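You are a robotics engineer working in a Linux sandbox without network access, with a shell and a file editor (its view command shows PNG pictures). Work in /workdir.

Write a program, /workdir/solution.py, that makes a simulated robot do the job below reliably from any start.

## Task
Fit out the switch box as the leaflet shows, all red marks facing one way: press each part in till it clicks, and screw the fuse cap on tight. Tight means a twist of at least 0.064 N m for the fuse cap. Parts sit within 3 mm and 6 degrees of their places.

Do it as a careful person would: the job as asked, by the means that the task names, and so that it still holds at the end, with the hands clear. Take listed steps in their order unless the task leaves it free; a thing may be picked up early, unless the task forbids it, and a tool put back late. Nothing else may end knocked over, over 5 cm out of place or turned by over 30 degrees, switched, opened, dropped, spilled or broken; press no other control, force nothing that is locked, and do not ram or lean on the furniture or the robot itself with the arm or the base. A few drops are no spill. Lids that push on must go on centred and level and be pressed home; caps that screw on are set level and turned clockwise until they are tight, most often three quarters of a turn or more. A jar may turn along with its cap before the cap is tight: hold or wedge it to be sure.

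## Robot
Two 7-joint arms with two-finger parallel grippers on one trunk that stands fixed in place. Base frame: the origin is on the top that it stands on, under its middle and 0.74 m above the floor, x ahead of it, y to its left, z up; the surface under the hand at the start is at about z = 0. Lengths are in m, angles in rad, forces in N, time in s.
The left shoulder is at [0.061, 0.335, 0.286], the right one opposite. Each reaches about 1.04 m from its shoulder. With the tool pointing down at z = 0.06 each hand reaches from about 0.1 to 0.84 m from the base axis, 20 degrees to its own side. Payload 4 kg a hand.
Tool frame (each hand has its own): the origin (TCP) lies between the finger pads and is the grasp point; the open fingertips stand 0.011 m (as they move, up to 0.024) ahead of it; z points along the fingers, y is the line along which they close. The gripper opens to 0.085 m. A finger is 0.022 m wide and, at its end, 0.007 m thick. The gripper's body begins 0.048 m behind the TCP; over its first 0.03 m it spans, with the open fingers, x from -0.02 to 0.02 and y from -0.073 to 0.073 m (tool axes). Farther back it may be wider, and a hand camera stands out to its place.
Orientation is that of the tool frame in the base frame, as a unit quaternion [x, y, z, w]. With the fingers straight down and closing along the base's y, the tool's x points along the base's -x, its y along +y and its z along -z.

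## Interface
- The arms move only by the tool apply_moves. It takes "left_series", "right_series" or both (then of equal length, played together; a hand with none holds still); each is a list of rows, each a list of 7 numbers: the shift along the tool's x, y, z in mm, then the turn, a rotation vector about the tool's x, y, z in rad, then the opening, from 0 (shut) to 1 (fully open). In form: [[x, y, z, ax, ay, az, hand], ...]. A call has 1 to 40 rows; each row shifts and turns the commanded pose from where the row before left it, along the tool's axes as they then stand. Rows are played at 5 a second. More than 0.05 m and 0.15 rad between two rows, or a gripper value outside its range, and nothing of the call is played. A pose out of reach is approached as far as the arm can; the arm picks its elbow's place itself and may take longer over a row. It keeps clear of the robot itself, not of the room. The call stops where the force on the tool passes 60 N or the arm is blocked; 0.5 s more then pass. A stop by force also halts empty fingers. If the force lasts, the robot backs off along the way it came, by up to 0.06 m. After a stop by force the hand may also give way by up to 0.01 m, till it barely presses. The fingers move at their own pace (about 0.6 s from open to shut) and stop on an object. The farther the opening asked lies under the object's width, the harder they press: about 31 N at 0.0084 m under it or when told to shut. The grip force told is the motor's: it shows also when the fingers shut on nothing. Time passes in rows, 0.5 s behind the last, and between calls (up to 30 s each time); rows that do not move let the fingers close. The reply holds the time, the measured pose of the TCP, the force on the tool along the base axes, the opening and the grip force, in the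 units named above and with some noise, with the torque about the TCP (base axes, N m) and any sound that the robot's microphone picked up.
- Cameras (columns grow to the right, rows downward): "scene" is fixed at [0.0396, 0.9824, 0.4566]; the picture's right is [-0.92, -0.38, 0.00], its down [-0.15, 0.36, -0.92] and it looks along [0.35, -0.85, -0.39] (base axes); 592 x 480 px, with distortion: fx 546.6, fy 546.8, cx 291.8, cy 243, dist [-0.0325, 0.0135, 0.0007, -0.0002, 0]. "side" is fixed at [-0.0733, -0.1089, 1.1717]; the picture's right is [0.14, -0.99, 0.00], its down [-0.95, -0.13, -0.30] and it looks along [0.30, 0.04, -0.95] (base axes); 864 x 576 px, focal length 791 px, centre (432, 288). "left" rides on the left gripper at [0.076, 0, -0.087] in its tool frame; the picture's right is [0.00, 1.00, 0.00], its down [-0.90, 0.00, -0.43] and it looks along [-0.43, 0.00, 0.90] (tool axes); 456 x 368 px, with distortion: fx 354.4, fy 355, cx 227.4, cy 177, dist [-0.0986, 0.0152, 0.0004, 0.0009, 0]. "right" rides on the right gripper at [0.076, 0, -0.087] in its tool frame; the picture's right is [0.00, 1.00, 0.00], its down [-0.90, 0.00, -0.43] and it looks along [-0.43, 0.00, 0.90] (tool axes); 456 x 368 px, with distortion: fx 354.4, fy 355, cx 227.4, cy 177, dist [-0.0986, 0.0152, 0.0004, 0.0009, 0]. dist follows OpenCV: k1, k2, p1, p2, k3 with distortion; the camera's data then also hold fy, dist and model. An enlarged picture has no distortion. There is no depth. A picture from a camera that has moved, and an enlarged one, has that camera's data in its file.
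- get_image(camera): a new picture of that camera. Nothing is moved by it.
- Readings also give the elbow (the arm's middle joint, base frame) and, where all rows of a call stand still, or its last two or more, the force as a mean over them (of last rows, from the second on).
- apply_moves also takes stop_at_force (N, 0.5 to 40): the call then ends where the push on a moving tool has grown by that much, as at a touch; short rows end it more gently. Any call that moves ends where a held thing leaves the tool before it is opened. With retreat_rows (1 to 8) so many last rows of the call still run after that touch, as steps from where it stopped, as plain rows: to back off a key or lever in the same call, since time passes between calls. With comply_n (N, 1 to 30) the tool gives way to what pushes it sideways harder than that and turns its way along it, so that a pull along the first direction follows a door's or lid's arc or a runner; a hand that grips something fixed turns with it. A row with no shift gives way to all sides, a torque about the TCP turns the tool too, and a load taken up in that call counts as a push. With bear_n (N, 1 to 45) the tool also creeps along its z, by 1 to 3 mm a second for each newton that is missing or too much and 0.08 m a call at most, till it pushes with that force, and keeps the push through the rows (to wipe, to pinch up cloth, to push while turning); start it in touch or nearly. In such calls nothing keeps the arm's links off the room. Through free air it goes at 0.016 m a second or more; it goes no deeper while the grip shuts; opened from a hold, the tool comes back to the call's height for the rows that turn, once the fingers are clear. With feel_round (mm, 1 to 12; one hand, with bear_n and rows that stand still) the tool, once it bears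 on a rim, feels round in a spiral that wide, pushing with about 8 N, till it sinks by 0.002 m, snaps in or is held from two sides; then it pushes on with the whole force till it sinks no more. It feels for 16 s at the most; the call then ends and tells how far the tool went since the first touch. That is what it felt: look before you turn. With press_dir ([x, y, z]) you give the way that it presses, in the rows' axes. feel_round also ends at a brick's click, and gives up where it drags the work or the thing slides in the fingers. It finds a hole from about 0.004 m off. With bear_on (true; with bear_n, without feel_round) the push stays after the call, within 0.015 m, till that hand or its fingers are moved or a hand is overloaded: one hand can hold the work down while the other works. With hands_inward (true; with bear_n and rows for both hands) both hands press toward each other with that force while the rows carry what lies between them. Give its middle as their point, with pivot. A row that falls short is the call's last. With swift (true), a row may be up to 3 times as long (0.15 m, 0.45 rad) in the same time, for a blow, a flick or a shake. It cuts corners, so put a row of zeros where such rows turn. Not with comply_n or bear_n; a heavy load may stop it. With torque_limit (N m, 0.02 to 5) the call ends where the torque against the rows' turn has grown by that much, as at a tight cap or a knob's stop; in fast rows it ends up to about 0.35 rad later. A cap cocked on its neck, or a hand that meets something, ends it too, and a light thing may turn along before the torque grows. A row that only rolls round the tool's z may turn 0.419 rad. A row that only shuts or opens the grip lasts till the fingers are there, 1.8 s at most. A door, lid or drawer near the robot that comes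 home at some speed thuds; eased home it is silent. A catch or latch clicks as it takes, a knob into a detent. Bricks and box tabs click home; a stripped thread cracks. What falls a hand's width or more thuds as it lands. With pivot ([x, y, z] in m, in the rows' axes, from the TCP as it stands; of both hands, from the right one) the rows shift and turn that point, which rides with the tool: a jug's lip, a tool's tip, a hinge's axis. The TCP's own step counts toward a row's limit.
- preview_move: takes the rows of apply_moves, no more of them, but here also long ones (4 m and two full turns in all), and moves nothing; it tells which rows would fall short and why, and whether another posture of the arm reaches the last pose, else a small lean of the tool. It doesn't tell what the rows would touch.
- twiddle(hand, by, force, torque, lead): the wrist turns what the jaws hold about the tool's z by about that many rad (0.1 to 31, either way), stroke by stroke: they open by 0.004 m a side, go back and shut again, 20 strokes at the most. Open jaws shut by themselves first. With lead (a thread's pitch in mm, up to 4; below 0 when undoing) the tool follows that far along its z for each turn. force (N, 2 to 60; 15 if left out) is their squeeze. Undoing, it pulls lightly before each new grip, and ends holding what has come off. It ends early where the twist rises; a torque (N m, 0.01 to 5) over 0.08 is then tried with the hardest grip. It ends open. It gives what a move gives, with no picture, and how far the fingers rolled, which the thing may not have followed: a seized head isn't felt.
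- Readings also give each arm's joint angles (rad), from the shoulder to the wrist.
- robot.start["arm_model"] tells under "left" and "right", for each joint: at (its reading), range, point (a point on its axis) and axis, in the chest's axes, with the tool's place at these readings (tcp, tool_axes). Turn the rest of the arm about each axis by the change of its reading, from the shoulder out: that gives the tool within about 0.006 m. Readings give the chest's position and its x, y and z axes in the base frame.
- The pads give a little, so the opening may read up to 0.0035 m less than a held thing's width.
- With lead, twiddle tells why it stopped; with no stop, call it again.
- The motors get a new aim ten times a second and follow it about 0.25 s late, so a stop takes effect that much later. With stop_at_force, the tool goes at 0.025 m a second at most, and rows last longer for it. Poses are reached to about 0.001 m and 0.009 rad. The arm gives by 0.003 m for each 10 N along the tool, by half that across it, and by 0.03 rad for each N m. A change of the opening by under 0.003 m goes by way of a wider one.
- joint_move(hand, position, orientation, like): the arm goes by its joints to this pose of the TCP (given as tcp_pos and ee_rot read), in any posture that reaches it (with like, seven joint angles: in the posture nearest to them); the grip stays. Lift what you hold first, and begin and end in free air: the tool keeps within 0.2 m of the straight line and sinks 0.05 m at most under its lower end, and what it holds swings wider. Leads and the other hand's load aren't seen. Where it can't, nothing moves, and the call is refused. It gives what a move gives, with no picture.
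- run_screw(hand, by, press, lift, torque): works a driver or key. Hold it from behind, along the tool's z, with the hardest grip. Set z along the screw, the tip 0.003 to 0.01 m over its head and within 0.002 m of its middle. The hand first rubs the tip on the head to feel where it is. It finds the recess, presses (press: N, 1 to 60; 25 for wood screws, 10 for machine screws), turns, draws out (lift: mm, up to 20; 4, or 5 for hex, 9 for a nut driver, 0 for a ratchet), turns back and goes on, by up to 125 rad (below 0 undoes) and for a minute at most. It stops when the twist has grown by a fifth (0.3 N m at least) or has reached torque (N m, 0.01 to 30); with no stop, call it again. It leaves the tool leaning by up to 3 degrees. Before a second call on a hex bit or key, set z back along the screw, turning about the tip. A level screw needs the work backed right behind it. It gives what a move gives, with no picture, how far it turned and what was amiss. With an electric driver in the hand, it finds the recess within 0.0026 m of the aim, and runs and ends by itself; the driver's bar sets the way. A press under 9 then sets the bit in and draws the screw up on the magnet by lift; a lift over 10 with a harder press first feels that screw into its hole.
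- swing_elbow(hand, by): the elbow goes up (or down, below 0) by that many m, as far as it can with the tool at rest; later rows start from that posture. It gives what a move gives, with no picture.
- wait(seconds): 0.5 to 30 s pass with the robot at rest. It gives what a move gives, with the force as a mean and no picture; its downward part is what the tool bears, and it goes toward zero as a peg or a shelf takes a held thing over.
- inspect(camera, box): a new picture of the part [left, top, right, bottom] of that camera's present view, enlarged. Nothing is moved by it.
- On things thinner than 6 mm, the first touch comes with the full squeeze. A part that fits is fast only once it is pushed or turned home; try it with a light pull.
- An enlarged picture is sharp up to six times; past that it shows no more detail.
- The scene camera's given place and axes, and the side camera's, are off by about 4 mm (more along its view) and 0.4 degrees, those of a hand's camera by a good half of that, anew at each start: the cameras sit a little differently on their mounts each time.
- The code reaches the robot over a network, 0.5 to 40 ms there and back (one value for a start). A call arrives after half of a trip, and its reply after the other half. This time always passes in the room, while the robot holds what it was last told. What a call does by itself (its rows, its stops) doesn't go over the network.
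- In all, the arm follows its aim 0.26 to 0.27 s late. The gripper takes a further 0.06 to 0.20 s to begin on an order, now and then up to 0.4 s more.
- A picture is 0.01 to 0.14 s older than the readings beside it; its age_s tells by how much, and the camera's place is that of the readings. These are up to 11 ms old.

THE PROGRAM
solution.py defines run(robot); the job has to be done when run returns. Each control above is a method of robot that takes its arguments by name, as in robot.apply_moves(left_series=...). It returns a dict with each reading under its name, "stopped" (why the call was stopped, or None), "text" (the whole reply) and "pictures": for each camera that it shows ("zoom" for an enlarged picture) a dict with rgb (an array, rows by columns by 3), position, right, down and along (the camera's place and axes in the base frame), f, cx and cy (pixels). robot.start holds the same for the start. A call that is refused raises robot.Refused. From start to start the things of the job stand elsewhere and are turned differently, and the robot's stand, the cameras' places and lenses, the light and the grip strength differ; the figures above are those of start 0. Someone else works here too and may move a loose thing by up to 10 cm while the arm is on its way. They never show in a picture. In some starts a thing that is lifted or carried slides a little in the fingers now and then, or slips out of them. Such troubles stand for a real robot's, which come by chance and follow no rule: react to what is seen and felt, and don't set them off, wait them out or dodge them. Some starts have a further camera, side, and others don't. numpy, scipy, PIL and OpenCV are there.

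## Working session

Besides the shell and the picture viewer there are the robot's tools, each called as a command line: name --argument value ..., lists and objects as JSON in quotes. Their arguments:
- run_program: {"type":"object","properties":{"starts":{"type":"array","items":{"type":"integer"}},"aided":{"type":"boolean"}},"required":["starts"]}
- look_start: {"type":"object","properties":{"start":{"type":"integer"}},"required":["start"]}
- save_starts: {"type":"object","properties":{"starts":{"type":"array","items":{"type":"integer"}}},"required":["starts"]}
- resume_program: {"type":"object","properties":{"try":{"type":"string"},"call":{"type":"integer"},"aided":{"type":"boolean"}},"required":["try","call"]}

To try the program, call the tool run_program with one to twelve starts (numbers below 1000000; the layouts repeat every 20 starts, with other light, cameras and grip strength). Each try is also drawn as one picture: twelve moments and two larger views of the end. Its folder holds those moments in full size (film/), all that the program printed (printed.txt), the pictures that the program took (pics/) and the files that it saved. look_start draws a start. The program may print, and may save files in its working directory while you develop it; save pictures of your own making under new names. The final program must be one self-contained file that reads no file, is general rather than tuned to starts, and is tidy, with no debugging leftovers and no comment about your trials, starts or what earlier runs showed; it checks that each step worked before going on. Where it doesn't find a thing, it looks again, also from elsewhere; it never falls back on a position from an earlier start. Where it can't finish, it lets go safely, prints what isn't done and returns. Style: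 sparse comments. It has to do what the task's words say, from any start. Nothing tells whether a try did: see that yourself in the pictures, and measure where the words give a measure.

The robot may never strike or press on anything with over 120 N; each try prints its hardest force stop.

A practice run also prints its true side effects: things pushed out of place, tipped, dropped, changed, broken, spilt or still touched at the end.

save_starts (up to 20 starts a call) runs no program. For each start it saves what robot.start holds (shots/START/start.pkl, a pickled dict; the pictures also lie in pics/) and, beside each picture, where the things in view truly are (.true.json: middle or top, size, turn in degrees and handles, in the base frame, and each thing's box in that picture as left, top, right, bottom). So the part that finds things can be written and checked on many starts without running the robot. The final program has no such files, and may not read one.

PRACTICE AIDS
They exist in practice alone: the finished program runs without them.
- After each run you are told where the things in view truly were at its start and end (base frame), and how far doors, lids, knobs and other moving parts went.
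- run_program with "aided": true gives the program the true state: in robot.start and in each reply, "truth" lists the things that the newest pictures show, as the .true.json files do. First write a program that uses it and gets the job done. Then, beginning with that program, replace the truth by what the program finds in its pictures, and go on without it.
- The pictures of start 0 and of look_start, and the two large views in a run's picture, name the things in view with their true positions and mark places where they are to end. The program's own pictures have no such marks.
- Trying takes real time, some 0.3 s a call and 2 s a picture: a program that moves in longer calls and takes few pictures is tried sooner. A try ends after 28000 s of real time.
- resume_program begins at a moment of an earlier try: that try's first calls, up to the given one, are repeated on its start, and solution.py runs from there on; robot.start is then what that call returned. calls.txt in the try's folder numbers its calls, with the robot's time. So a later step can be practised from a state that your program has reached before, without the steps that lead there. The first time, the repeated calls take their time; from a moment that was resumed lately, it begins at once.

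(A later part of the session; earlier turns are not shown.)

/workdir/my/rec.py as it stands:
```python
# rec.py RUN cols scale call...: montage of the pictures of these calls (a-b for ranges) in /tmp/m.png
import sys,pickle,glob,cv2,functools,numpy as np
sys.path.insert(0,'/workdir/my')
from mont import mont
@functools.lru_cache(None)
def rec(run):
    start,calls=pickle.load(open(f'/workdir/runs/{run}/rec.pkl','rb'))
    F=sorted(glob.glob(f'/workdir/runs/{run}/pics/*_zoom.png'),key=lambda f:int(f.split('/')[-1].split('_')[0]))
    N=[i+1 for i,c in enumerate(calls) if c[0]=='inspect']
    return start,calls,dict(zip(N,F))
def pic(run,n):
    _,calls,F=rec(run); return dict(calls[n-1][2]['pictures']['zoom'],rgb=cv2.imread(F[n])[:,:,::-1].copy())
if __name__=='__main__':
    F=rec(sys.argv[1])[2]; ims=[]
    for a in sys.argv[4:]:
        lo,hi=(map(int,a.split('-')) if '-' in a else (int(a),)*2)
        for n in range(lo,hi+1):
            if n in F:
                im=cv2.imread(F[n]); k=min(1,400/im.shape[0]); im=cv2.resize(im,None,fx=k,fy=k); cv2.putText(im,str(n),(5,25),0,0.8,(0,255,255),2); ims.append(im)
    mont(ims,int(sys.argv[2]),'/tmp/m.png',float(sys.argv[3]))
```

```bash
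cd /workdir; cat src/plan.py src/job.py
```

```text
from room import *

# Heights of the grip above the foot (mm), and the most that the tool may lean while it fits the part (degrees).
HOLDS = {kind: ([25.5], 20) for kind in PARTS} | {'frame': ([8.5], 20), 'fuse': ([25.5], 90), 'knob': ([9.5], 20), 'fuse cap': ([12.5, 17.5], 0),
                                                  'adaptor': ([32.5, 39], 60), 'night lamp': ([26.5, 31], 60)}
LEANS = np.radians([0, -8, 8, -16, 16, *range(30, 181, 15), *range(-165, -20, 15)])
# How far the fingertips reach past the point gripped, how far aside on the pads it lies (mm), and how little that is liked.
BITES, CORNER_BITES = [(4.5, 0, 0), (2.5, 0, 0.4), (8, 0, 0.3)], [(1.5, -9.5, 1), (1.5, 9.5, 1)]
ROUND = ('fuse', 'knob', 'fuse cap')
STAND_OFF = 0.1


def width(part, grasp):
    return np.ptp(part.shape.corners @ grasp[..., :3, 1].T, axis=0)


def grasps(part):
    """Tool poses in the part's frame that grip it, and how little each is to be liked."""
    level_turn = np.arctan2(part.T[2, 1], part.T[2, 0]) if part.T[2, 2] < 0.99 else 0
    turns_about = level_turn + np.arange(12) * np.pi / 6 if part.kind in ROUND else np.arange(4) * np.pi / 2
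    heights, bites, found = HOLDS[part.kind][0], BITES + CORNER_BITES * (part.kind == 'fuse'), []
    for A, lean in itertools.product(rot(Z, turns_about), LEANS):
        along, across = np.ptp(part.shape.corners @ A[:, :2], axis=0)
        R = A @ rot(Y, lean) @ DOWN
        if across < 0.07 and part.T[2, :3] @ R[:, 2] < 0.05:
            for height, (depth, shift, dislike), aside in itertools.product(heights, bites, [0] if part.kind in ROUND else range(-2, 3)):
                p = height * MM * Z + A[:, 0] * aside * along / 10 + R @ [shift * MM, 0, depth * MM - tip(across)]
                found.append((pose(R, p), dislike + 0.3 * abs(aside) + abs(lean) + 0.08 * (height - heights[0])))
    return map(np.array, zip(*found))


def strain(arm, T, back):
    """How awkward it is to work at each tool pose and to come to it from back along the tool; infinite if it can't be done."""
    cost, downward = np.full(len(T), np.inf), np.flatnonzero(T[:, 2, 2] < 0.05)
    for i in np.array_split(downward, len(downward) // 4000 + 1) if len(downward) else ():
        stations = np.array([T[i], lifted(T[i], 0.11), backed(T[i], back), aloft(backed(T[i], back), gripper(WIDEST).corners)])
        q, valid = arm.chain.solve(stations.reshape(-1, 4, 4))
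        q, valid = q.reshape(4, -1, 7), valid.reshape(4, -1).all(0)
        slack = np.minimum(q - arm.chain.range[:, 0], arm.chain.range[:, 1] - q)
        slack[..., 3] = np.minimum(slack[..., 3], q[..., 3] - 0.35)
        awkward = np.arccos(-T[i, 2, 2].clip(-1, 1)) + 2 * np.maximum(0.25 - slack.min((0, 2)), 0) + 0.05 * np.abs(q[0, :, 6])
        cost[i] = np.where(valid & (np.ptp(q, axis=0).max(1) < 1), awkward, np.inf)
    return cost


class Planner:
    """Chooses the arm, the grasp and where a part is put."""

    def __init__(self, room):
        self.room = room

    def free(self, arm, T, gap, back):
        q = arm.chain.solve(np.array([T, backed(T, back), aloft(backed(T, back), gripper(WIDEST).corners)]))[0]
        return self.room.spare(arm, q[:1], gripper(gap).cloud)[0] > 0 and self.room.spare(arm, q[1:], gripper(WIDEST).cloud).min() > 0.01

    def opening(self, part, grasp):
        """How wide to open the fingers for the grasp, and the room that this leaves."""
        T, across = part.T @ grasp, width(part, grasp)
        shut = min(self.room.clearance(T, across + 0.002, part), self.room.clearance(backed(T, STAND_OFF), WIDEST) - 0.005)
        if shut < 0:
            return across, shut
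        return max(((gap, min(shut, self.room.clearance(T, gap))) for gap in across + np.array([0.02, 0.014, 0.008])), key=lambda o: min(o[1], 0.006))

    def can_put(self, arm, part, grasp, goal, least=0.0006):
        T, across = goal @ grasp, width(part, grasp)
        return all(self.room.clearance(T, gap, part) > least for gap in (across - 0.003, across + 0.007)) and self.free(arm, T, across, 0.05)

    def options(self, arms, G, cost, goals, goal_costs):
        """Arms, grasps and goals that are in reach, the best first."""
        found = []
        for arm, arm_cost in zip(arms, cost):
            i = np.flatnonzero(np.isfinite(arm_cost))
            total = arm_cost[i, None] + goal_costs + strain(arm, (goals @ G[i, None]).reshape(-1, 4, 4), 0.05).reshape(len(i), len(goals))
            found += [(total[a, b], arm, i[a], goals[b]) for a, b in np.argwhere(np.isfinite(total))]
        return sorted(found, key=lambda option: option[0])

    def transfer(self, part, goals, goal_costs, fitting):
        """The best arm, grasp and goal to take the part to one of the goals, and their cost; None if there is no way."""
        G, dislike = grasps(part)
        if fitting:
            dislike[-G[:, 2, 2] < np.cos(np.radians(HOLDS[part.kind][1] + 1))] = np.inf
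        cost = [dislike + strain(arm, part.T @ G, STAND_OFF) + 0.3 * (arm is not self.room.active) + part.failures(arm, G) for arm in self.room.arms]

        @functools.lru_cache(None)
        def tightness(arm, i):
            gap, room = self.opening(part, G[i])
            return max(0.004 - room, 0) / 0.004 if room > 0.0006 and self.free(arm, part.T @ G[i], gap, STAND_OFF) else np.inf

        best, least = None, np.inf
        for total, arm, i, goal in self.options(self.room.arms, G, cost, goals, goal_costs):
            if total >= least:
                break
            if total + tightness(arm, i) < least and self.can_put(arm, part, G[i], goal):
                least = total + tightness(arm, i)
                best = arm, G[i], goal, least
        return best

    def goal(self, arm, goals, goal_costs):
        """The best of the goals for what the arm holds. The fingers may touch down just short of it."""
        for _, _, _, goal in self.options([arm], arm.grasp[None], np.zeros((1, 1)), goals, goal_costs):
            if self.can_put(arm, arm.held, arm.grasp, lifted(goal, 0.002), -0.0005):
                return goal

    def stages(self, part, attitudes):
        """Poses in which the part can be put down on free ground that both arms reach, and their costs."""
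        room = self.room
        spots = GROUND[::5, ::5].reshape(-1, 3)
        spots = spots[((spots[:, :2] > room.table[0] + 0.1) & (spots[:, :2] < room.table[1] - 0.1)).all(1)]
        taken = np.concatenate([apply(t.T, t.shape.cloud) for t in room.things if t is not part])
        space = cKDTree(taken[taken[:, 2] > 0.006, :2]).query(spots[:, :2])[0] - part.shape.radius
        reach = np.array([np.linalg.norm(spots[:, :2] - arm.chain.shoulder[:2], axis=1) for arm in room.arms])
        cost = 5 * np.maximum(np.abs(reach - 0.46) - 0.17, 0).sum(0) + 10 * np.maximum(0.05 - space, 0) + np.where(space < 0.01, np.inf, 0)
        cost += np.linalg.norm(spots - room.box.middle, axis=1)
        goals, costs = [], []
        while len(goals) < 5 and np.isfinite(cost.min()):
            spot = spots[np.argmin(cost)]
            R = (rot(Z, np.arange(8) * np.pi / 4)[:, None] @ attitudes).reshape(-1, 3, 3)
            goals.append(resting(part.shape, R, spot[None] + room.floor(spot) * Z))
            costs.append(np.full(len(R), cost.min()))
            cost[np.linalg.norm(spots - spot, axis=1) < 0.1] = np.inf
        return np.reshape(goals, (-1, 4, 4)), np.ravel(costs)
from scout import *

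# The leaflet's steps: kind, place of its foot in the box's frame, and height of the foot where it first touches (mm).
Step = collections.namedtuple('Step', 'kind seat entry')
BACK_ROW = ('pilot lamp', 'narrow switch', 'three-pin socket', 'fan regulator')
FRONT_ROW = ('fuse holder', 'narrow switch', 'two-pin socket', 'wide switch')
STEPS = [Step(kind, (x, y, 24), 42) for y, row in zip(SLOT_Y, (BACK_ROW, FRONT_ROW)) for x, kind in zip(SLOT_X, row)]
STEPS += [Step('frame', (0, y, 42), 54) for y in SLOT_Y]
STEPS += [Step('fuse', (SLOT_X[0], SLOT_Y[1], 36), 60), Step('knob', (SLOT_X[3], SLOT_Y[0], 54), 65),
          Step('fuse cap', (SLOT_X[0], SLOT_Y[1], 58), 68),
          Step('adaptor', (SLOT_X[2], SLOT_Y[0], 38.5), 54), Step('night lamp', (SLOT_X[2], SLOT_Y[1], 38), 54)]
# Opening of the fingers, and height above the foot, at which the fingertips press a part home (mm).
PRESS = {kind: (37, 30) for kind in PARTS} | {'frame': (50, 10), 'fuse': (0, 31.7), 'knob': (0, 16.5), 'adaptor': (10, 48), 'night lamp': (0, 61)}
SILENT = ('fuse', 'fuse cap')
# Parts that would unlatch their module if they were pulled out again.
RIDERS = ('knob', 'adaptor', 'night lamp')
CAP_TWIST, CAP_TRAVEL = 0.12, 3.5
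ATTEMPTS = 20


class Job:
    def __init__(self, robot):
        self.room = Room(robot)
        self.scout, self.planner = Scout(self.room), Planner(self.room)
        self.todo, self.fitted = list(STEPS), []

    def place(self, step):
        return self.room.box.T @ pose(p=np.multiply(step.seat, MM))

    def goals(self, step):
        """Poses in which the part may be let go at its seat, and their costs. The fuse may fall the last bit."""
        goals = twins(SHAPES[step.kind], self.place(step))
        if step.kind == 'fuse':
            return np.r_[lifted(goals, 0.005), lifted(goals, 0.011)], np.repeat([0, 0.5], len(goals))
        return goals, np.zeros(len(goals))

    def pick(self, arm, part, grasp):
        """Takes the part up, unless a closer look shows that it is not as thought."""
        room, planned = self.room, part.T @ grasp
        part.failed.append((arm, planned))
        room.rise(arm)
        arm.grip(WIDEST)
        room.travel(arm, backed(planned, STAND_OFF))
        seen = self.scout.examine(arm, part)
        self.scout.scan(arm)
        if seen not in room.things or not seen.sure:
            return False
        if seen.kind != part.kind or np.abs(seen.T - part.T)[:3].max(0) @ [1, 0, 1, 15] > 0.25:
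            part.failed.pop()
            return False
        T, across = seen.T @ grasp, width(seen, grasp)
        opening, space = self.planner.opening(seen, grasp)
        if space < -0.0005:
            return False
        arm.grip(opening)
        arm.go(backed(T, 0.045))
        arm.line(T, 0.005, stop_at_force=5)
        if np.linalg.norm(arm.T[:3, 3] - T[:3, 3]) > 0.003:
            arm.line(backed(T, 0.06))
            raise Trouble(f'the fingers did not get round the {part.kind}')
        arm.grip(across - 0.01)
        off = inv(arm.T) @ T
        arm.held, arm.origin, arm.grasp = seen, seen.T, grasp @ inv(pose(rot(Y, rotvec(off[:3, :3])[1]), off[:3, 3] * (X + Z)))
        room.things.remove(seen)
        if arm.gap > across + 0.002 or not arm.holding:
            self.let_go(arm, opening)
            self.scout.forget(seen)
            raise Trouble(f'the {part.kind} was not in the grip')
        room.rise(arm)
        return True

    def let_go(self, arm, opening):
        arm.held = None
        arm.grip(opening)
        arm.line(backed(arm.aim, 0.05), 0.015)
        self.room.rise(arm)

    def put_down(self, arm, goal):
        part = arm.held
        self.room.travel(arm, lifted(goal, 0.026) @ arm.grasp)
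        arm.line(lifted(goal, -0.004) @ arm.grasp, 0.0013, stop_at_force=2.5)
        if part.T[2, 3] > goal[2, 3] + 0.009:
            arm.bear(8, feel_round=3)
        part.views = []
        self.room.things.append(part)
        self.let_go(arm, arm.span + 0.008)

    def recover(self):
        """Frees both hands, putting back what they hold."""
        for arm in self.room.arms:
            if arm.held and not arm.holding:
                self.scout.forget(arm.held)
                arm.held = None
            self.room.rise(arm)
            if arm.held:
                self.put_down(arm, arm.origin)

    def staging(self, part):
        """A plan to put the part down on free ground: upright if that can be done, else on its side."""
        for attitudes in (np.eye(3)[None], rot(np.array([X, -X, Y, -Y]), np.pi / 2)):
            plan = self.planner.transfer(part, *self.planner.stages(part, attitudes), False)
            if plan:
                return plan

    def choose(self, kind):
        """The best known part of the kind; of the frames, the one that lies first on the rack."""
        first = [rack.T @ [*np.multiply(RACK_PLACES[1][1], MM), 1] for rack in self.room.of('rack') if kind == 'frame']
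        self.scout.seek(kind)
        parts = [part for part in self.room.of(kind) if part.sure]
        if not parts:
            raise Trouble(f'no {kind} was found')
        return max(parts, key=lambda part: part.fit - 0.1 * len(part.failed) + any(np.linalg.norm(part.T[:, 3] - at) < 0.04 for at in first))

    def fetch(self, step):
        """Takes up a part so that it can be fitted, and gives the arm; or else brings it a step nearer to that."""
        part = self.choose(step.kind)
        plan = self.planner.transfer(part, *self.goals(step), True)
        detour = None if plan and (plan[3] < 3 or part.kind == 'fuse') else self.staging(part)
        if plan and (not detour or plan[3] < detour[3] + 1.5):
            return plan[0] if self.pick(plan[0], part, plan[1]) else None
        for thing in sorted(self.room.of(*PARTS), key=lambda thing: np.linalg.norm(thing.middle - part.middle)):
            if thing is not part and thing.sure and np.linalg.norm(thing.middle - part.middle) < thing.shape.radius + 0.08:
                detour = detour or self.staging(thing)
            if detour:
                arm, grasp, goal, _ = detour
                if self.pick(arm, thing, grasp):
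                    self.put_down(arm, goal)
                return None
        self.scout.forget(part)
        raise Trouble(f'no way to grip the {part.kind}')

    def line_up(self, arm, step):
        """Brings the held part to just over its seat, going by the newest pictures of the box; gives its goal."""
        room = self.room
        for _ in range(5):
            goal = self.planner.goal(arm, *self.goals(step))
            if goal is None:
                raise Trouble(f'the {step.kind} cannot be fitted as it is held')
            place = inv(room.box.T) @ goal
            room.travel(arm, aloft(goal @ arm.grasp, arm.outline()))
            for height in (13, 7):
                if not self.scout.track_box(arm):
                    break
                goal = room.box.T @ place
                if self.planner.goal(arm, goal[None], np.zeros(1)) is None:
                    break
                arm.go(lifted(goal, (step.entry + height) * MM - goal[2, 3]) @ arm.grasp)
            else:
                return goal
        raise Trouble(f'the {step.kind} could not be lined up')

    def push_in(self, arm, goal, entry):
        """Lowers the held part and presses it home; tells whether it got there, and whether it clicked."""
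        part, clicks = arm.held, self.room.clicks

        def state():
            clicked = self.room.clicks > clicks
            return part.T[2, 3] - goal[2, 3] < 0.004 + 0.0025 * clicked, clicked

        arm.line(lifted(goal, (entry + 0.0015 - goal[2, 3]) * (part.kind != 'fuse')) @ arm.grasp, 0.0013, stop_at_force=3)
        if part.kind != 'fuse':
            arm.bear(7, 14)
        if part.T[2, 3] > entry - 0.003:
            arm.bear(8, feel_round=3)
        for force in () if part.kind in SILENT else (12, 18, 25):
            if part.T[2, 3] < entry - 0.003 and not all(state()):
                arm.bear(force)
        return state()

    def screw(self, arm):
        """Turns the cap on; tells whether it got tight. One that jams early sits cocked, and is undone."""
        axis, span, start = apply(inv(arm.grasp), arm.held.shape.middle), arm.span, arm.q[6]
        free_turn = arm.chain.range[6, 1] - 0.15 - start * arm.chain.sign[6]
        if free_turn > 0.2:
            arm.rows([[0, 0, 0, 0, 0, 0.2]] * min(int(free_turn / 0.2), 20), bear_n=4, pivot=axis.tolist(), torque_limit=0.15)
        turned, centred = abs(arm.q[6] - start), pose(arm.T[:3, :3], apply(arm.T, axis * (X + Y)))
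        arm.held = None
        arm.grip(span + 0.008)
        arm.go(centred)
        for _ in range(4):
            stopped = arm.call('twiddle', hand=arm.hand, by=6.3, force=15, torque=CAP_TWIST, lead=2)
            turned += abs(arm.readings['fingers rolled'])
            if stopped:
                break
        if turned < np.pi:
            arm.call('twiddle', hand=arm.hand, by=-turned - 1, force=30, lead=-2)
        arm.aim, arm.opening = arm.T, arm.gap
        self.let_go(arm, span + 0.011)
        return 'torque' in (stopped or '') and turned > np.pi

    def press(self, step):
        """Presses a fitted part home with the fingertips, on its rim or its top."""
        room, (gap, height), turn = self.room, np.multiply(PRESS[step.kind], MM), 0
        if step.kind == 'three-pin socket' and any(other.kind == 'adaptor' for other in self.fitted):
            gap, turn = 0.0425, np.pi / 2
        G = np.array([pose(rot(Z, turn + k * np.pi) @ rot(Y, lean) @ DOWN) @ pose(p=-tip(gap) * Z) for k in (0, 1) for lean in (0, 0.2, -0.2)])
        G = lifted(G, height + 0.011 * np.abs(G[:, 2, 0]))
        costs = [strain(arm, self.place(step) @ G, 0.05) + (arm is not room.active) * 0.1 for arm in room.arms]
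        k, i = np.unravel_index(np.argmin(costs), np.shape(costs))
        arm, clicks = room.arms[k], room.clicks
        arm.grip(gap)
        for _ in range(3):
            room.travel(arm, aloft(self.place(step) @ G[i], arm.outline()))
            if self.scout.track_box(arm):
                T = self.place(step) @ G[i]
                arm.go(lifted(T, 0.022))
                arm.line(lifted(T, -0.002), 0.0015, stop_at_force=4)
                for force in (4,) if step.kind == 'fuse' else (8, 16, 26):
                    if room.clicks <= clicks:
                        arm.bear(force)
                return room.rise(arm)

    def latch(self):
        """Presses parts home, the newest and those near it first, till every one has been heard to click."""
        newest, latching = self.fitted[-1], [step for step in self.fitted if step.kind not in SILENT]
        for step in sorted(latching, key=lambda step: np.linalg.norm(np.subtract(step.seat, newest.seat) * [1, 1, 0.1])):
            if self.room.clicks < len(latching):
                self.press(step)
        if self.room.clicks < len(latching):
            print(f'A click was not heard at the {newest.kind}, though all parts were pressed home.')
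        self.room.readings['clicks'] = len(latching)

    def seated(self, arm, step, clicked):
        """Checks by eye that the part sits at its seat; if it does, it counts as a piece of the box from now on."""
        box, shape, seat = self.room.box, SHAPES[step.kind], step.seat - CAP_TRAVEL * Z * (step.kind == 'fuse cap')
        T = box.T @ pose(p=seat * MM)
        view = self.scout.look(arm, apply(T, shape.corners), 0.01)
        if judged(step.kind, T, [view], (0.001, 0.001, 0.002, 0.01, 0.01, 0.02)).fit < (0.35 if clicked else 0.5):
            return False
        solids, marks = ([(points + seat, paint) for points, paint in pieces] for pieces in (shape.solids, shape.marks))
        box.shape = Shape(box.shape.solids + solids, box.shape.marks + marks, 2)
        return True

    def fit(self):
        """Fits the next part. A frame that doesn't click on one row is tried on the other."""
        kind = self.todo[0].kind
        arm = self.fetch(self.todo[0])
        if not arm:
            return False
        steps = [step for step in self.todo if step.kind == kind] if kind == 'frame' else self.todo[:1]
        for step, last in zip(itertools.cycle(steps), (False, False, True)):
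            home, clicked = self.push_in(arm, self.line_up(arm, step), step.entry * MM)
            if home and (clicked or last or kind in SILENT + RIDERS):
                break
            self.room.rise(arm)
        else:
            raise Trouble(f'the {kind} did not go in')
        if kind == 'fuse cap':
            fast = self.screw(arm)
        else:
            if kind != 'fuse':
                arm.bear(3, 4)
            fast = True
            self.let_go(arm, arm.span + 0.007)
        if not (fast and self.seated(arm, step, clicked)):
            self.scout.doubt(self.place(step)[:3, 3])
            raise Trouble(f'the {kind} does not sit as it should')
        self.todo.remove(step)
        self.fitted.append(step)
        self.scout.wanted[kind] -= 1
        return True

    def persist(self, action, *arguments):
        """Tries an action till it no longer runs into trouble or asks to be done again."""
        for _ in range(ATTEMPTS):
            try:
                self.recover()
                if action(*arguments) is not False:
                    return
            except (Trouble, ArithmeticError, LookupError, ValueError, cv2.error) as trouble:
                print(f'Trying again: {trouble}.')
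        raise Trouble('too many tries')

    def work(self):
        self.persist(self.scout.survey)
        self.persist(self.scout.seek)
        self.scout.box_used = True
        while self.todo:
            self.persist(self.fit)
            if self.fitted[-1].kind == 'fuse':
                self.persist(self.press, self.fitted[-1])
            self.persist(self.latch)

    def finish(self):
        """Leaves the hands empty and clear; a part that can't be put back is set down where it is."""
        with contextlib.suppress(Trouble):
            self.recover()
        for arm in self.room.arms:
            if arm.holding:
                arm.line(lifted(arm.T, -arm.held.corners[:, 2].min()), 0.005, stop_at_force=3)
                self.let_go(arm, arm.span + 0.008)
        for arm in self.room.arms:
            self.room.park(arm)


def run(robot):
    job = Job(robot)
    for stage in (job.work, job.finish):
        try:
            stage()
        except Trouble as trouble:
            print(f'Stopped: {trouble}.')
    print(f'Not done: {", ".join(step.kind for step in job.todo)}.' if job.todo else 'The switch box is fitted out.')
```

```bash
cd /workdir; cat my/devtail.py my/t42.py my/ed.py; cat my/t41.py; ls runs | tail -20; df -h /workdir | tail -1
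```

```text
# ---- development harness ----
import sys, os, pickle, time, traceback, resource
np.set_printoptions(precision=1, suppress=True, linewidth=200)
LOG = []
class Recorder:
    def __init__(s, robot): s.robot, s.start, s.Refused, s.calls, s.t, s.n = robot, robot.start, robot.Refused, [], 0, 0; s.truth = []
    def __getattr__(s, name):
        def call(**k):
            s.n += 1
            if s.t > LIMIT: raise TimeUp
            try: r = getattr(s.robot, name)(**k)
            except s.robot.Refused as e:
                s.calls.append((name, k, str(e))); say('REFUSED', name, str(e)[:200]); raise
            keep = dict(r)
            if 'pictures' in r: keep['pictures'] = {c: dict(p, rgb=int(p['rgb'].sum())) for c, p in r['pictures'].items()}
            s.calls.append((name, k, keep)); s.t = r.get('t', s.t); s.truth = r.get('truth', []) if name == 'inspect' else s.truth
            if name != 'inspect':
                extra = [l for l in r['text'].split('\n') if not l.startswith(('left_', 'right_', 'chest', 't:', 'stops so far')) and 'joints allow' not in l and not l.startswith('truth')]
                h = k.get('hand') or ('left' if 'left_series' in k else 'right')
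                opts = {a: b for a, b in k.items() if a in ('stop_at_force', 'bear_n', 'feel_round', 'torque_limit')}
                if extra or opts or name == 'twiddle': say('  ', name[:5], h[0], opts or '', np.array(r[h + '_tcp_pos']) * 1000, 'F', r[h + '_contact_force'], 'gap', r[h + '_finger_gap'], ' / '.join(extra)[:330])
            return r
        return call
def say(*a):
    LOG.append(f'{REC.n:4d} {REC.t:6.1f} ' + ' '.join(map(str, a)))
    if ECHO: print(LOG[-1])
def ps(T): return f"{T[:3, 3] * 1000} yaw {np.degrees(np.arctan2(T[1, 0], T[0, 0])):.1f} tilt {np.degrees(np.arccos(min(1, T[2, 2]))):.1f}"
def ts(t): return t and f"{t.kind} mid {t.middle * 1000} yaw {np.degrees(np.arctan2(t.T[1, 0], t.T[0, 0])):.1f} tilt {np.degrees(np.arccos(min(1, t.T[2, 2]))):.1f} fit {t.fit:.2f} v{len(t.views)}"
def delta(A, B): D = inv(A) @ B; return f"{D[:3, 3] * 1000} {np.degrees(rotvec(D[:3, :3]))}"
def wrap(cls, name, before=None, after=None):
    f = getattr(cls, name)
    def g(*a, **k):
        b = before(*a, **k) if before else None
        r = f(*a, **k)
        if after: after(r, b, *a, **k)
        return r
    setattr(cls, name, g)
ECHO, STASH = False, {}
KIND = {'cartridge fuse': 'fuse', 'switch box': 'box', 'trim frame': 'frame', 'regulator knob': 'knob', 'three-pin adaptor': 'adaptor', 'plug-in night lamp': 'night lamp'}
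def true_off(t):
    L = [x for x in REC.truth if KIND.get(x['name'], x['name'].replace(' module', '')) == t.kind]
    if not L: return '-'
    x = min(L, key=lambda x: np.linalg.norm(x['centre'] - t.middle))
    return f"{(x['centre'] - t.middle) @ t.T[:3, :3] * 1000} t{x.get('tilt')}"
_support, _judged = support, judged
def support(*a, **k):
    r = STASH['support'] = _support(*a, **k); return r
def judged(*a, **k):
    r = _judged(*a, **k); STASH.setdefault('judged', []).append(r); STASH['judged'] = STASH['judged'][-10:]; return r
wrap(Scout, 'survey', after=lambda r, b, s: say('table', s.room.table.ravel() * 1000, *[f'| {t.kind} {ps(t.T)}' for t in s.room.of('leaflet', 'tray', 'rack', 'box')]))
wrap(Scout, 'calibrate', after=lambda r, b, s, arm: say('calib', arm.hand, delta(np.eye(4), arm.mount), 'box', ps(s.room.box.T), 'sup %.2f' % STASH['support'][0]))
wrap(Scout, 'find_box', after=lambda r, b, s, arm: say('FOUND BOX', ps(s.room.box.T), 'sup %.2f' % STASH['support'][0]))
wrap(Scout, 'make_out', after=lambda r, b, s, *a, **k: say('see', ts(r), r and r.sure and 'SURE' or ''))
wrap(Scout, 'visit', after=lambda r, b, s, spot, d, *a, **k: say('visit', r.hand, spot * 1000, d))
wrap(Scout, 'examine', after=lambda r, b, s, arm, part: say('examined', part.kind, '->', delta(part.T, r.T) if r else 'GONE'))
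wrap(Scout, 'doubt', after=lambda r, b, s, spot=None: spot is not None and say('DOUBT', spot * 1000))
wrap(Scout, 'seek', after=lambda r, b, s, c=None: (not c or s.missing()) and say('seek', s.missing(), len(s.room.of(*PARTS)), 'parts'))
wrap(Scout, 'track_box', lambda s, *a: s.room.box.T, lambda r, b, s, *a: say('box', delta(b, s.room.box.T), 'sup %.2f %.0f' % STASH['support']))
wrap(Planner, 'transfer', after=lambda r, b, s, part, g, c, fitting: say('plan', 'direct' if fitting else 'STAGE', r and f"{r[0].hand} cost {r[3]:.1f} lean {np.degrees(np.arccos(np.clip(-r[1][2, 2], -1, 1))):.0f} goal {r[2][:3, 3] * 1000}"))
wrap(Job, 'fit', lambda s: say('==', s.todo[0].kind), lambda r, b, s: r and say('done', s.fitted[-1].kind, s.fitted[-1].seat, 'clicks', s.room.readings['clicks']))
wrap(Job, 'pick', after=lambda r, b, s, arm, part, G: say('pick', r, 'gap %.1f' % (arm.gap * 1000)))
wrap(Job, 'put_down', lambda s, arm, goal: say('PUT', arm.held.kind, ps(goal)))
wrap(Job, 'push_in', lambda s, arm, goal, e: say('over', delta(goal, arm.held.T), 'true', true_off(arm.held)), lambda r, b, s, arm, goal, e: say('in', *map(bool, r), delta(goal, arm.held.T)))
wrap(Job, 'seated', after=lambda r, b, s, arm, step, c: say('seated', r, delta(s.place(step), STASH['judged'][-1].T), 'fit %.2f' % STASH['judged'][-1].fit))
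wrap(Job, 'press', lambda s, step: say('PRESS', step.kind))
_print = print
def print(*a):
    _print(*a)
    if sys.exc_info()[0] not in (None, Trouble): say('CRASH', traceback.format_exc())
class TimeUp(BaseException): pass
LIMIT = 2000
_init = Trouble.__init__
def _trouble(s, *a): _init(s, *a); say('TROUBLE', *a)
Trouble.__init__ = _trouble
_run = run
def run(robot):
    global REC
    REC, t0 = Recorder(robot), time.process_time()
    try: _run(REC)
    except (Exception, TimeUp): say('CRASH', traceback.format_exc()); _print(LOG[-1])
    say('end cpu %.0f rss %d %s' % (time.process_time() - t0, resource.getrusage(0).ru_maxrss / 1000, os.getcwd())); print(LOG[-1])
    if type(robot).__name__ != 'Replay':
        open('log.txt', 'w').write('\n'.join(LOG) + '\n'); pickle.dump((dict(robot.start), REC.calls), open('rec.pkl', 'wb'))
# box-top search on recorded pictures: t42.py RUN stop call...
import sys,time
from t41 import *
RUN=sys.argv[1]
g=program(); globals().update({k:v for k,v in g.items() if not k.startswith('__')})
start,calls,F=R.rec(RUN)
class Rb: pass
r=Rb(); r.start=start; g['REC']=Recorder.__new__(Recorder); g['REC'].__dict__.update(n=0,t=0,truth=[])
job=Job(r); room=job.room
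want=set(map(int,sys.argv[3:]))
for n,k,rd,make in views(RUN,g):
    if n not in want: continue
    t=[t for t in rd['truth'] if t['name']=='switch box'][0]
    room.box=box=Thing('box',pose(rot(Z,np.radians(t['yaw'])),np.r_[t['centre'][:2],0])@pose(p=[0,-0.008,0])); room.things=[box]
    for st in STEPS[:int(sys.argv[2])]:
        sh=SHAPES[st.kind]; box.shape=Shape(box.shape.solids+[(p+st.seat,c) for p,c in sh.solids],box.shape.marks+[(p+st.seat,c) for p,c in sh.marks],2)
    v=make(); box.T=refine(box.shape,[v],box.T,FLAT)
    top = apply(box.T, np.mgrid[-100:101:4, -80:81:4, 60:61].reshape(3, -1).T * MM)
    for kind in () if os.getenv('Q') else ('two-pin socket','narrow switch','wide switch','pilot lamp','fuse holder','knob','fuse','frame','adaptor','fuse cap'):
        t0=time.time(); p=job.scout.make_out([v],top,[kind],floor=0.046); print(n,kind,ts(p),p and p.sure,'%.1fs'%(time.time()-t0))
    t=[t for t in rd['truth'] if t['name'].startswith('two-pin')][0]
    T=pose(rot(Z,np.radians(t['yaw'])),np.array(t['centre'])-SHAPES['two-pin socket'].middle); j=judged('two-pin socket',T,[v],LEVEL); print('true',t['centre'],t['tilt'],ts(j),support(j.shape,[v],j.T))
    im=cv2.resize(v.rgb[:,:,::-1].astype(np.uint8),None,fx=2,fy=2)
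    for sh,TT,c in ((box.shape,box.T,(0,255,0)),(j.shape,j.T,(0,0,255))):
        for u in v.outline(sh,TT)[2]: cv2.circle(im,tuple(int(x) for x in (u+0.5)*2),1,c,-1)
    cv2.imwrite(f'/tmp/o{n}.png',im); print(im.shape)
def sub(path, old, new):
    path='/workdir/'+path; s=open(path).read()
    assert s.count(old)==1, (path, s.count(old), old)
    open(path,'w').write(s.replace(old,new))
def between(path, a, b, new):
    path='/workdir/'+path; s=open(path).read(); i=s.index(a); j=s.index(b,i) if b else len(s)
    open(path,'w').write(s[:i]+new+s[j:])
# which kind wins at the true place of each part seen whole and close
import sys,pickle,re
from replay import *
import rec as R
def views(run,g):
    "views of a run with blockers of the gripper only; truth list"
    start,calls,F=R.rec(run); mounts={}
    for l in open(f'/workdir/runs/{run}/log.txt'):
        if ' calib ' in l:
            v=[np.array(x.split(),float) for x in re.findall(r'\[([^\]]*)\]',l)]; mounts[l.split()[3]]=g['pose'](g['Rot'].from_rotvec(np.radians(v[1])).as_matrix(),v[0]/1000)
    now=dict(start)
    for n,(name,k,r) in enumerate(calls,1):
        if isinstance(r,dict): now.update(r)
        if n not in F: continue
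        r=dict(now); h=k['camera']
        if h not in mounts: continue
        def make(n=n,r=r,h=h):
            v=g['View'](R.pic(run,n),mounts[h]); T=g['pose'](g['Rot'].from_quat(r[h+'_ee_rot']).as_matrix(),r[h+'_tcp_pos'])
            v.blockers=[(g['gripper'](r[h+'_finger_gap'],False),T,0.001)]; v.open[v.cover(*v.blockers[0][:2],int(v.f/100))]=0; return v
        yield n,k,r,make
if __name__=='__main__':
    g=program(); globals().update({k:v for k,v in g.items() if not k.startswith('__')})
    name=lambda t:KIND.get(t['name'],t['name'].replace(' module',''))
    out=[]
    for run in sys.argv[1:]:
      for n,k,r,make in views(run,g):
        if k['box'][2]-k['box'][0]>300 or n<42: continue
        v=None
        for t in r.get('truth',[]):
            kind=name(t)
            if kind not in PARTS or t['tilt']>1 or t['centre'][2]>0.03 or kind in('frame','fuse'): continue
            v=v or make(); Rm=rot(Z,np.radians(t['yaw'])); T=pose(Rm,np.array(t['centre'])-Rm@SHAPES[kind].middle)
            if np.linalg.norm(v.project(np.array(t['centre']))/v.size-0.5)>0.15: continue
            res=[]
            for kk in PARTS:
                if kk in('frame','fuse'): continue
                for a in range(4 if SHAPES[kk].symmetry==1 else 2 if SHAPES[kk].symmetry==2 else 1):
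                    top=t['centre'][2]+SHAPES[kind].middle[2]; z=T[2,3]+2*SHAPES[kk].middle[2]
                    p=v.ground(v.project(np.r_[t['centre'][:2],top]),z); p[2]=T[2,3]
                    j=judged(kk,pose(Rm@rot(Z,a*np.pi/2),p),[v],LEVEL); res.append((j.worth,kk,a,j.fit))
            good=[x for x in res if x[1]==kind and x[2]==0][0]; bad=max(x for x in res if x is not good)
            print(run[-2:],n,kind,'fit %.2f worth %.0f'%(good[3],good[0]),'| rival',bad[1],bad[2],'fit %.2f worth %.0f'%(bad[3],bad[0]),'  <<<<' if bad[0]>0.7*good[0] else '')
020_start4
020_start9
021_start0
021_start4
021_start5
021_start9
022_start40
022_start41
022_start42
022_start43
022_start44
022_start45
022_start46
022_start47
022_start48
022_start49
023_start43
024_start43
025_start43
027_start60
/dev/vda        252G  1.9G   80G   3% /
```

```bash
cd /workdir; for d in runs/*/; do n=$(grep -c -E "slipped out|left the tool" $d/log.txt 2>/dev/null); [ "${n:-0}" != 0 ] && echo "$d $n"; done; grep -h -E "slipped out|left the tool" runs/02*/log.txt | cut -c1-220 | head -50; ls runs/027_start60
```

```text
runs/021_start9/ 2
runs/022_start43/ 10
runs/022_start48/ 1
runs/022_start49/ 1
runs/027_start60/ 4
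 407  721.1    apply r  [300.9  63.8  85.9] F [-0.3, 1.1, 1.6] gap 0.0499 stopped in row 3 (right hand): the held thing left the tool; the commanded pose is now the measured one
 407  721.1 TROUBLE stopped in row 3 (right hand): the held thing left the tool; the commanded pose is now the measured one
 351  576.3    apply l  [441.4  38.8  80.9] F [1.0, -0.3, 3.9] gap 0.05 stopped in row 3 (left hand): the held thing left the tool; the commanded pose is now the measured one
 360  588.6    apply l  [441.5  38.6  81.2] F [0.5, -0.4, 0.3] gap 0.0366 stopped in row 2 (left hand): the held thing left the tool; the commanded pose is now the measured one
 368  600.0    apply l  [441.1  77.7  79.1] F [0.7, 0.1, 0.9] gap 0.0369 stopped in row 2 (left hand): the held thing left the tool; the commanded pose is now the measured one
 376  611.7    apply l  [440.  -10.6  82.3] F [1.2, -1.0, 2.3] gap 0.0369 stopped in row 3 (left hand): the held thing left the tool; the commanded pose is now the measured one
 384  623.6    apply l  [443.8 102.1  84.5] F [0.7, -1.2, 1.7] gap 0.0369 stopped in row 3 (left hand): the held thing left the tool; the commanded pose is now the measured one
 442  691.6    apply l  [357.1  42.4  80.5] F [0.4, -1.5, 2.7] gap 0.0501 stopped in row 3 (left hand): the held thing left the tool; the commanded pose is now the measured one
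 451  704.5    apply l  [356.   41.2  80.6] F [-0.3, 0.8, -0.6] gap 0.0367 stopped in row 2 (left hand): the held thing left the tool; the commanded pose is now the measured one
 459  716.1    apply l  [355.6  78.7  83.9] F [-0.2, 0.0, 0.3] gap 0.0367 stopped in row 3 (left hand): the held thing left the tool; the commanded pose is now the measured one
 467  728.0    apply l  [355.5 -10.   85.8] F [0.5, -0.7, 1.8] gap 0.0367 stopped in row 3 (left hand): the held thing left the tool; the commanded pose is now the measured one
 475  740.0    apply l  [357.9 104.4  82.1] F [-0.6, -0.1, 0.2] gap 0.0367 stopped in row 2 (left hand): the held thing left the tool; the commanded pose is now the measured one
 195  340.1    joint r  [ 200.2 -548.9  325.1] F [-0.2, 0.1, 0.3] gap 0.0523 stopped (left hand): the held thing left the tool; the commanded pose is now the measured one
 338  522.1    apply r  [300.8  65.7  81.4] F [0.0, 1.9, 3.9] gap 0.05 heard: snap / stopped in row 3 (right hand): the held thing left the tool; the commanded pose is now the measured one
 287  560.1    joint l  [314.8 -24.7 167. ] F [-0.5, 0.2, -0.4] gap 0.0352 stopped (left hand): the held thing left the tool; the commanded pose is now the measured one
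 287  560.1 TROUBLE the two-pin socket slipped out of the fingers
 922 1555.4    apply r  [195.3 -35.5 168.6] F [-0.6, -0.3, 0.1] gap 0.0349 stopped in row 5 (right hand): the held thing left the tool; the commanded pose is now the measured one
 922 1555.4 TROUBLE the two-pin socket slipped out of the fingers
calls.txt
film
film.png
log.txt
pics
printed.txt
rec.pkl
solution.py
```

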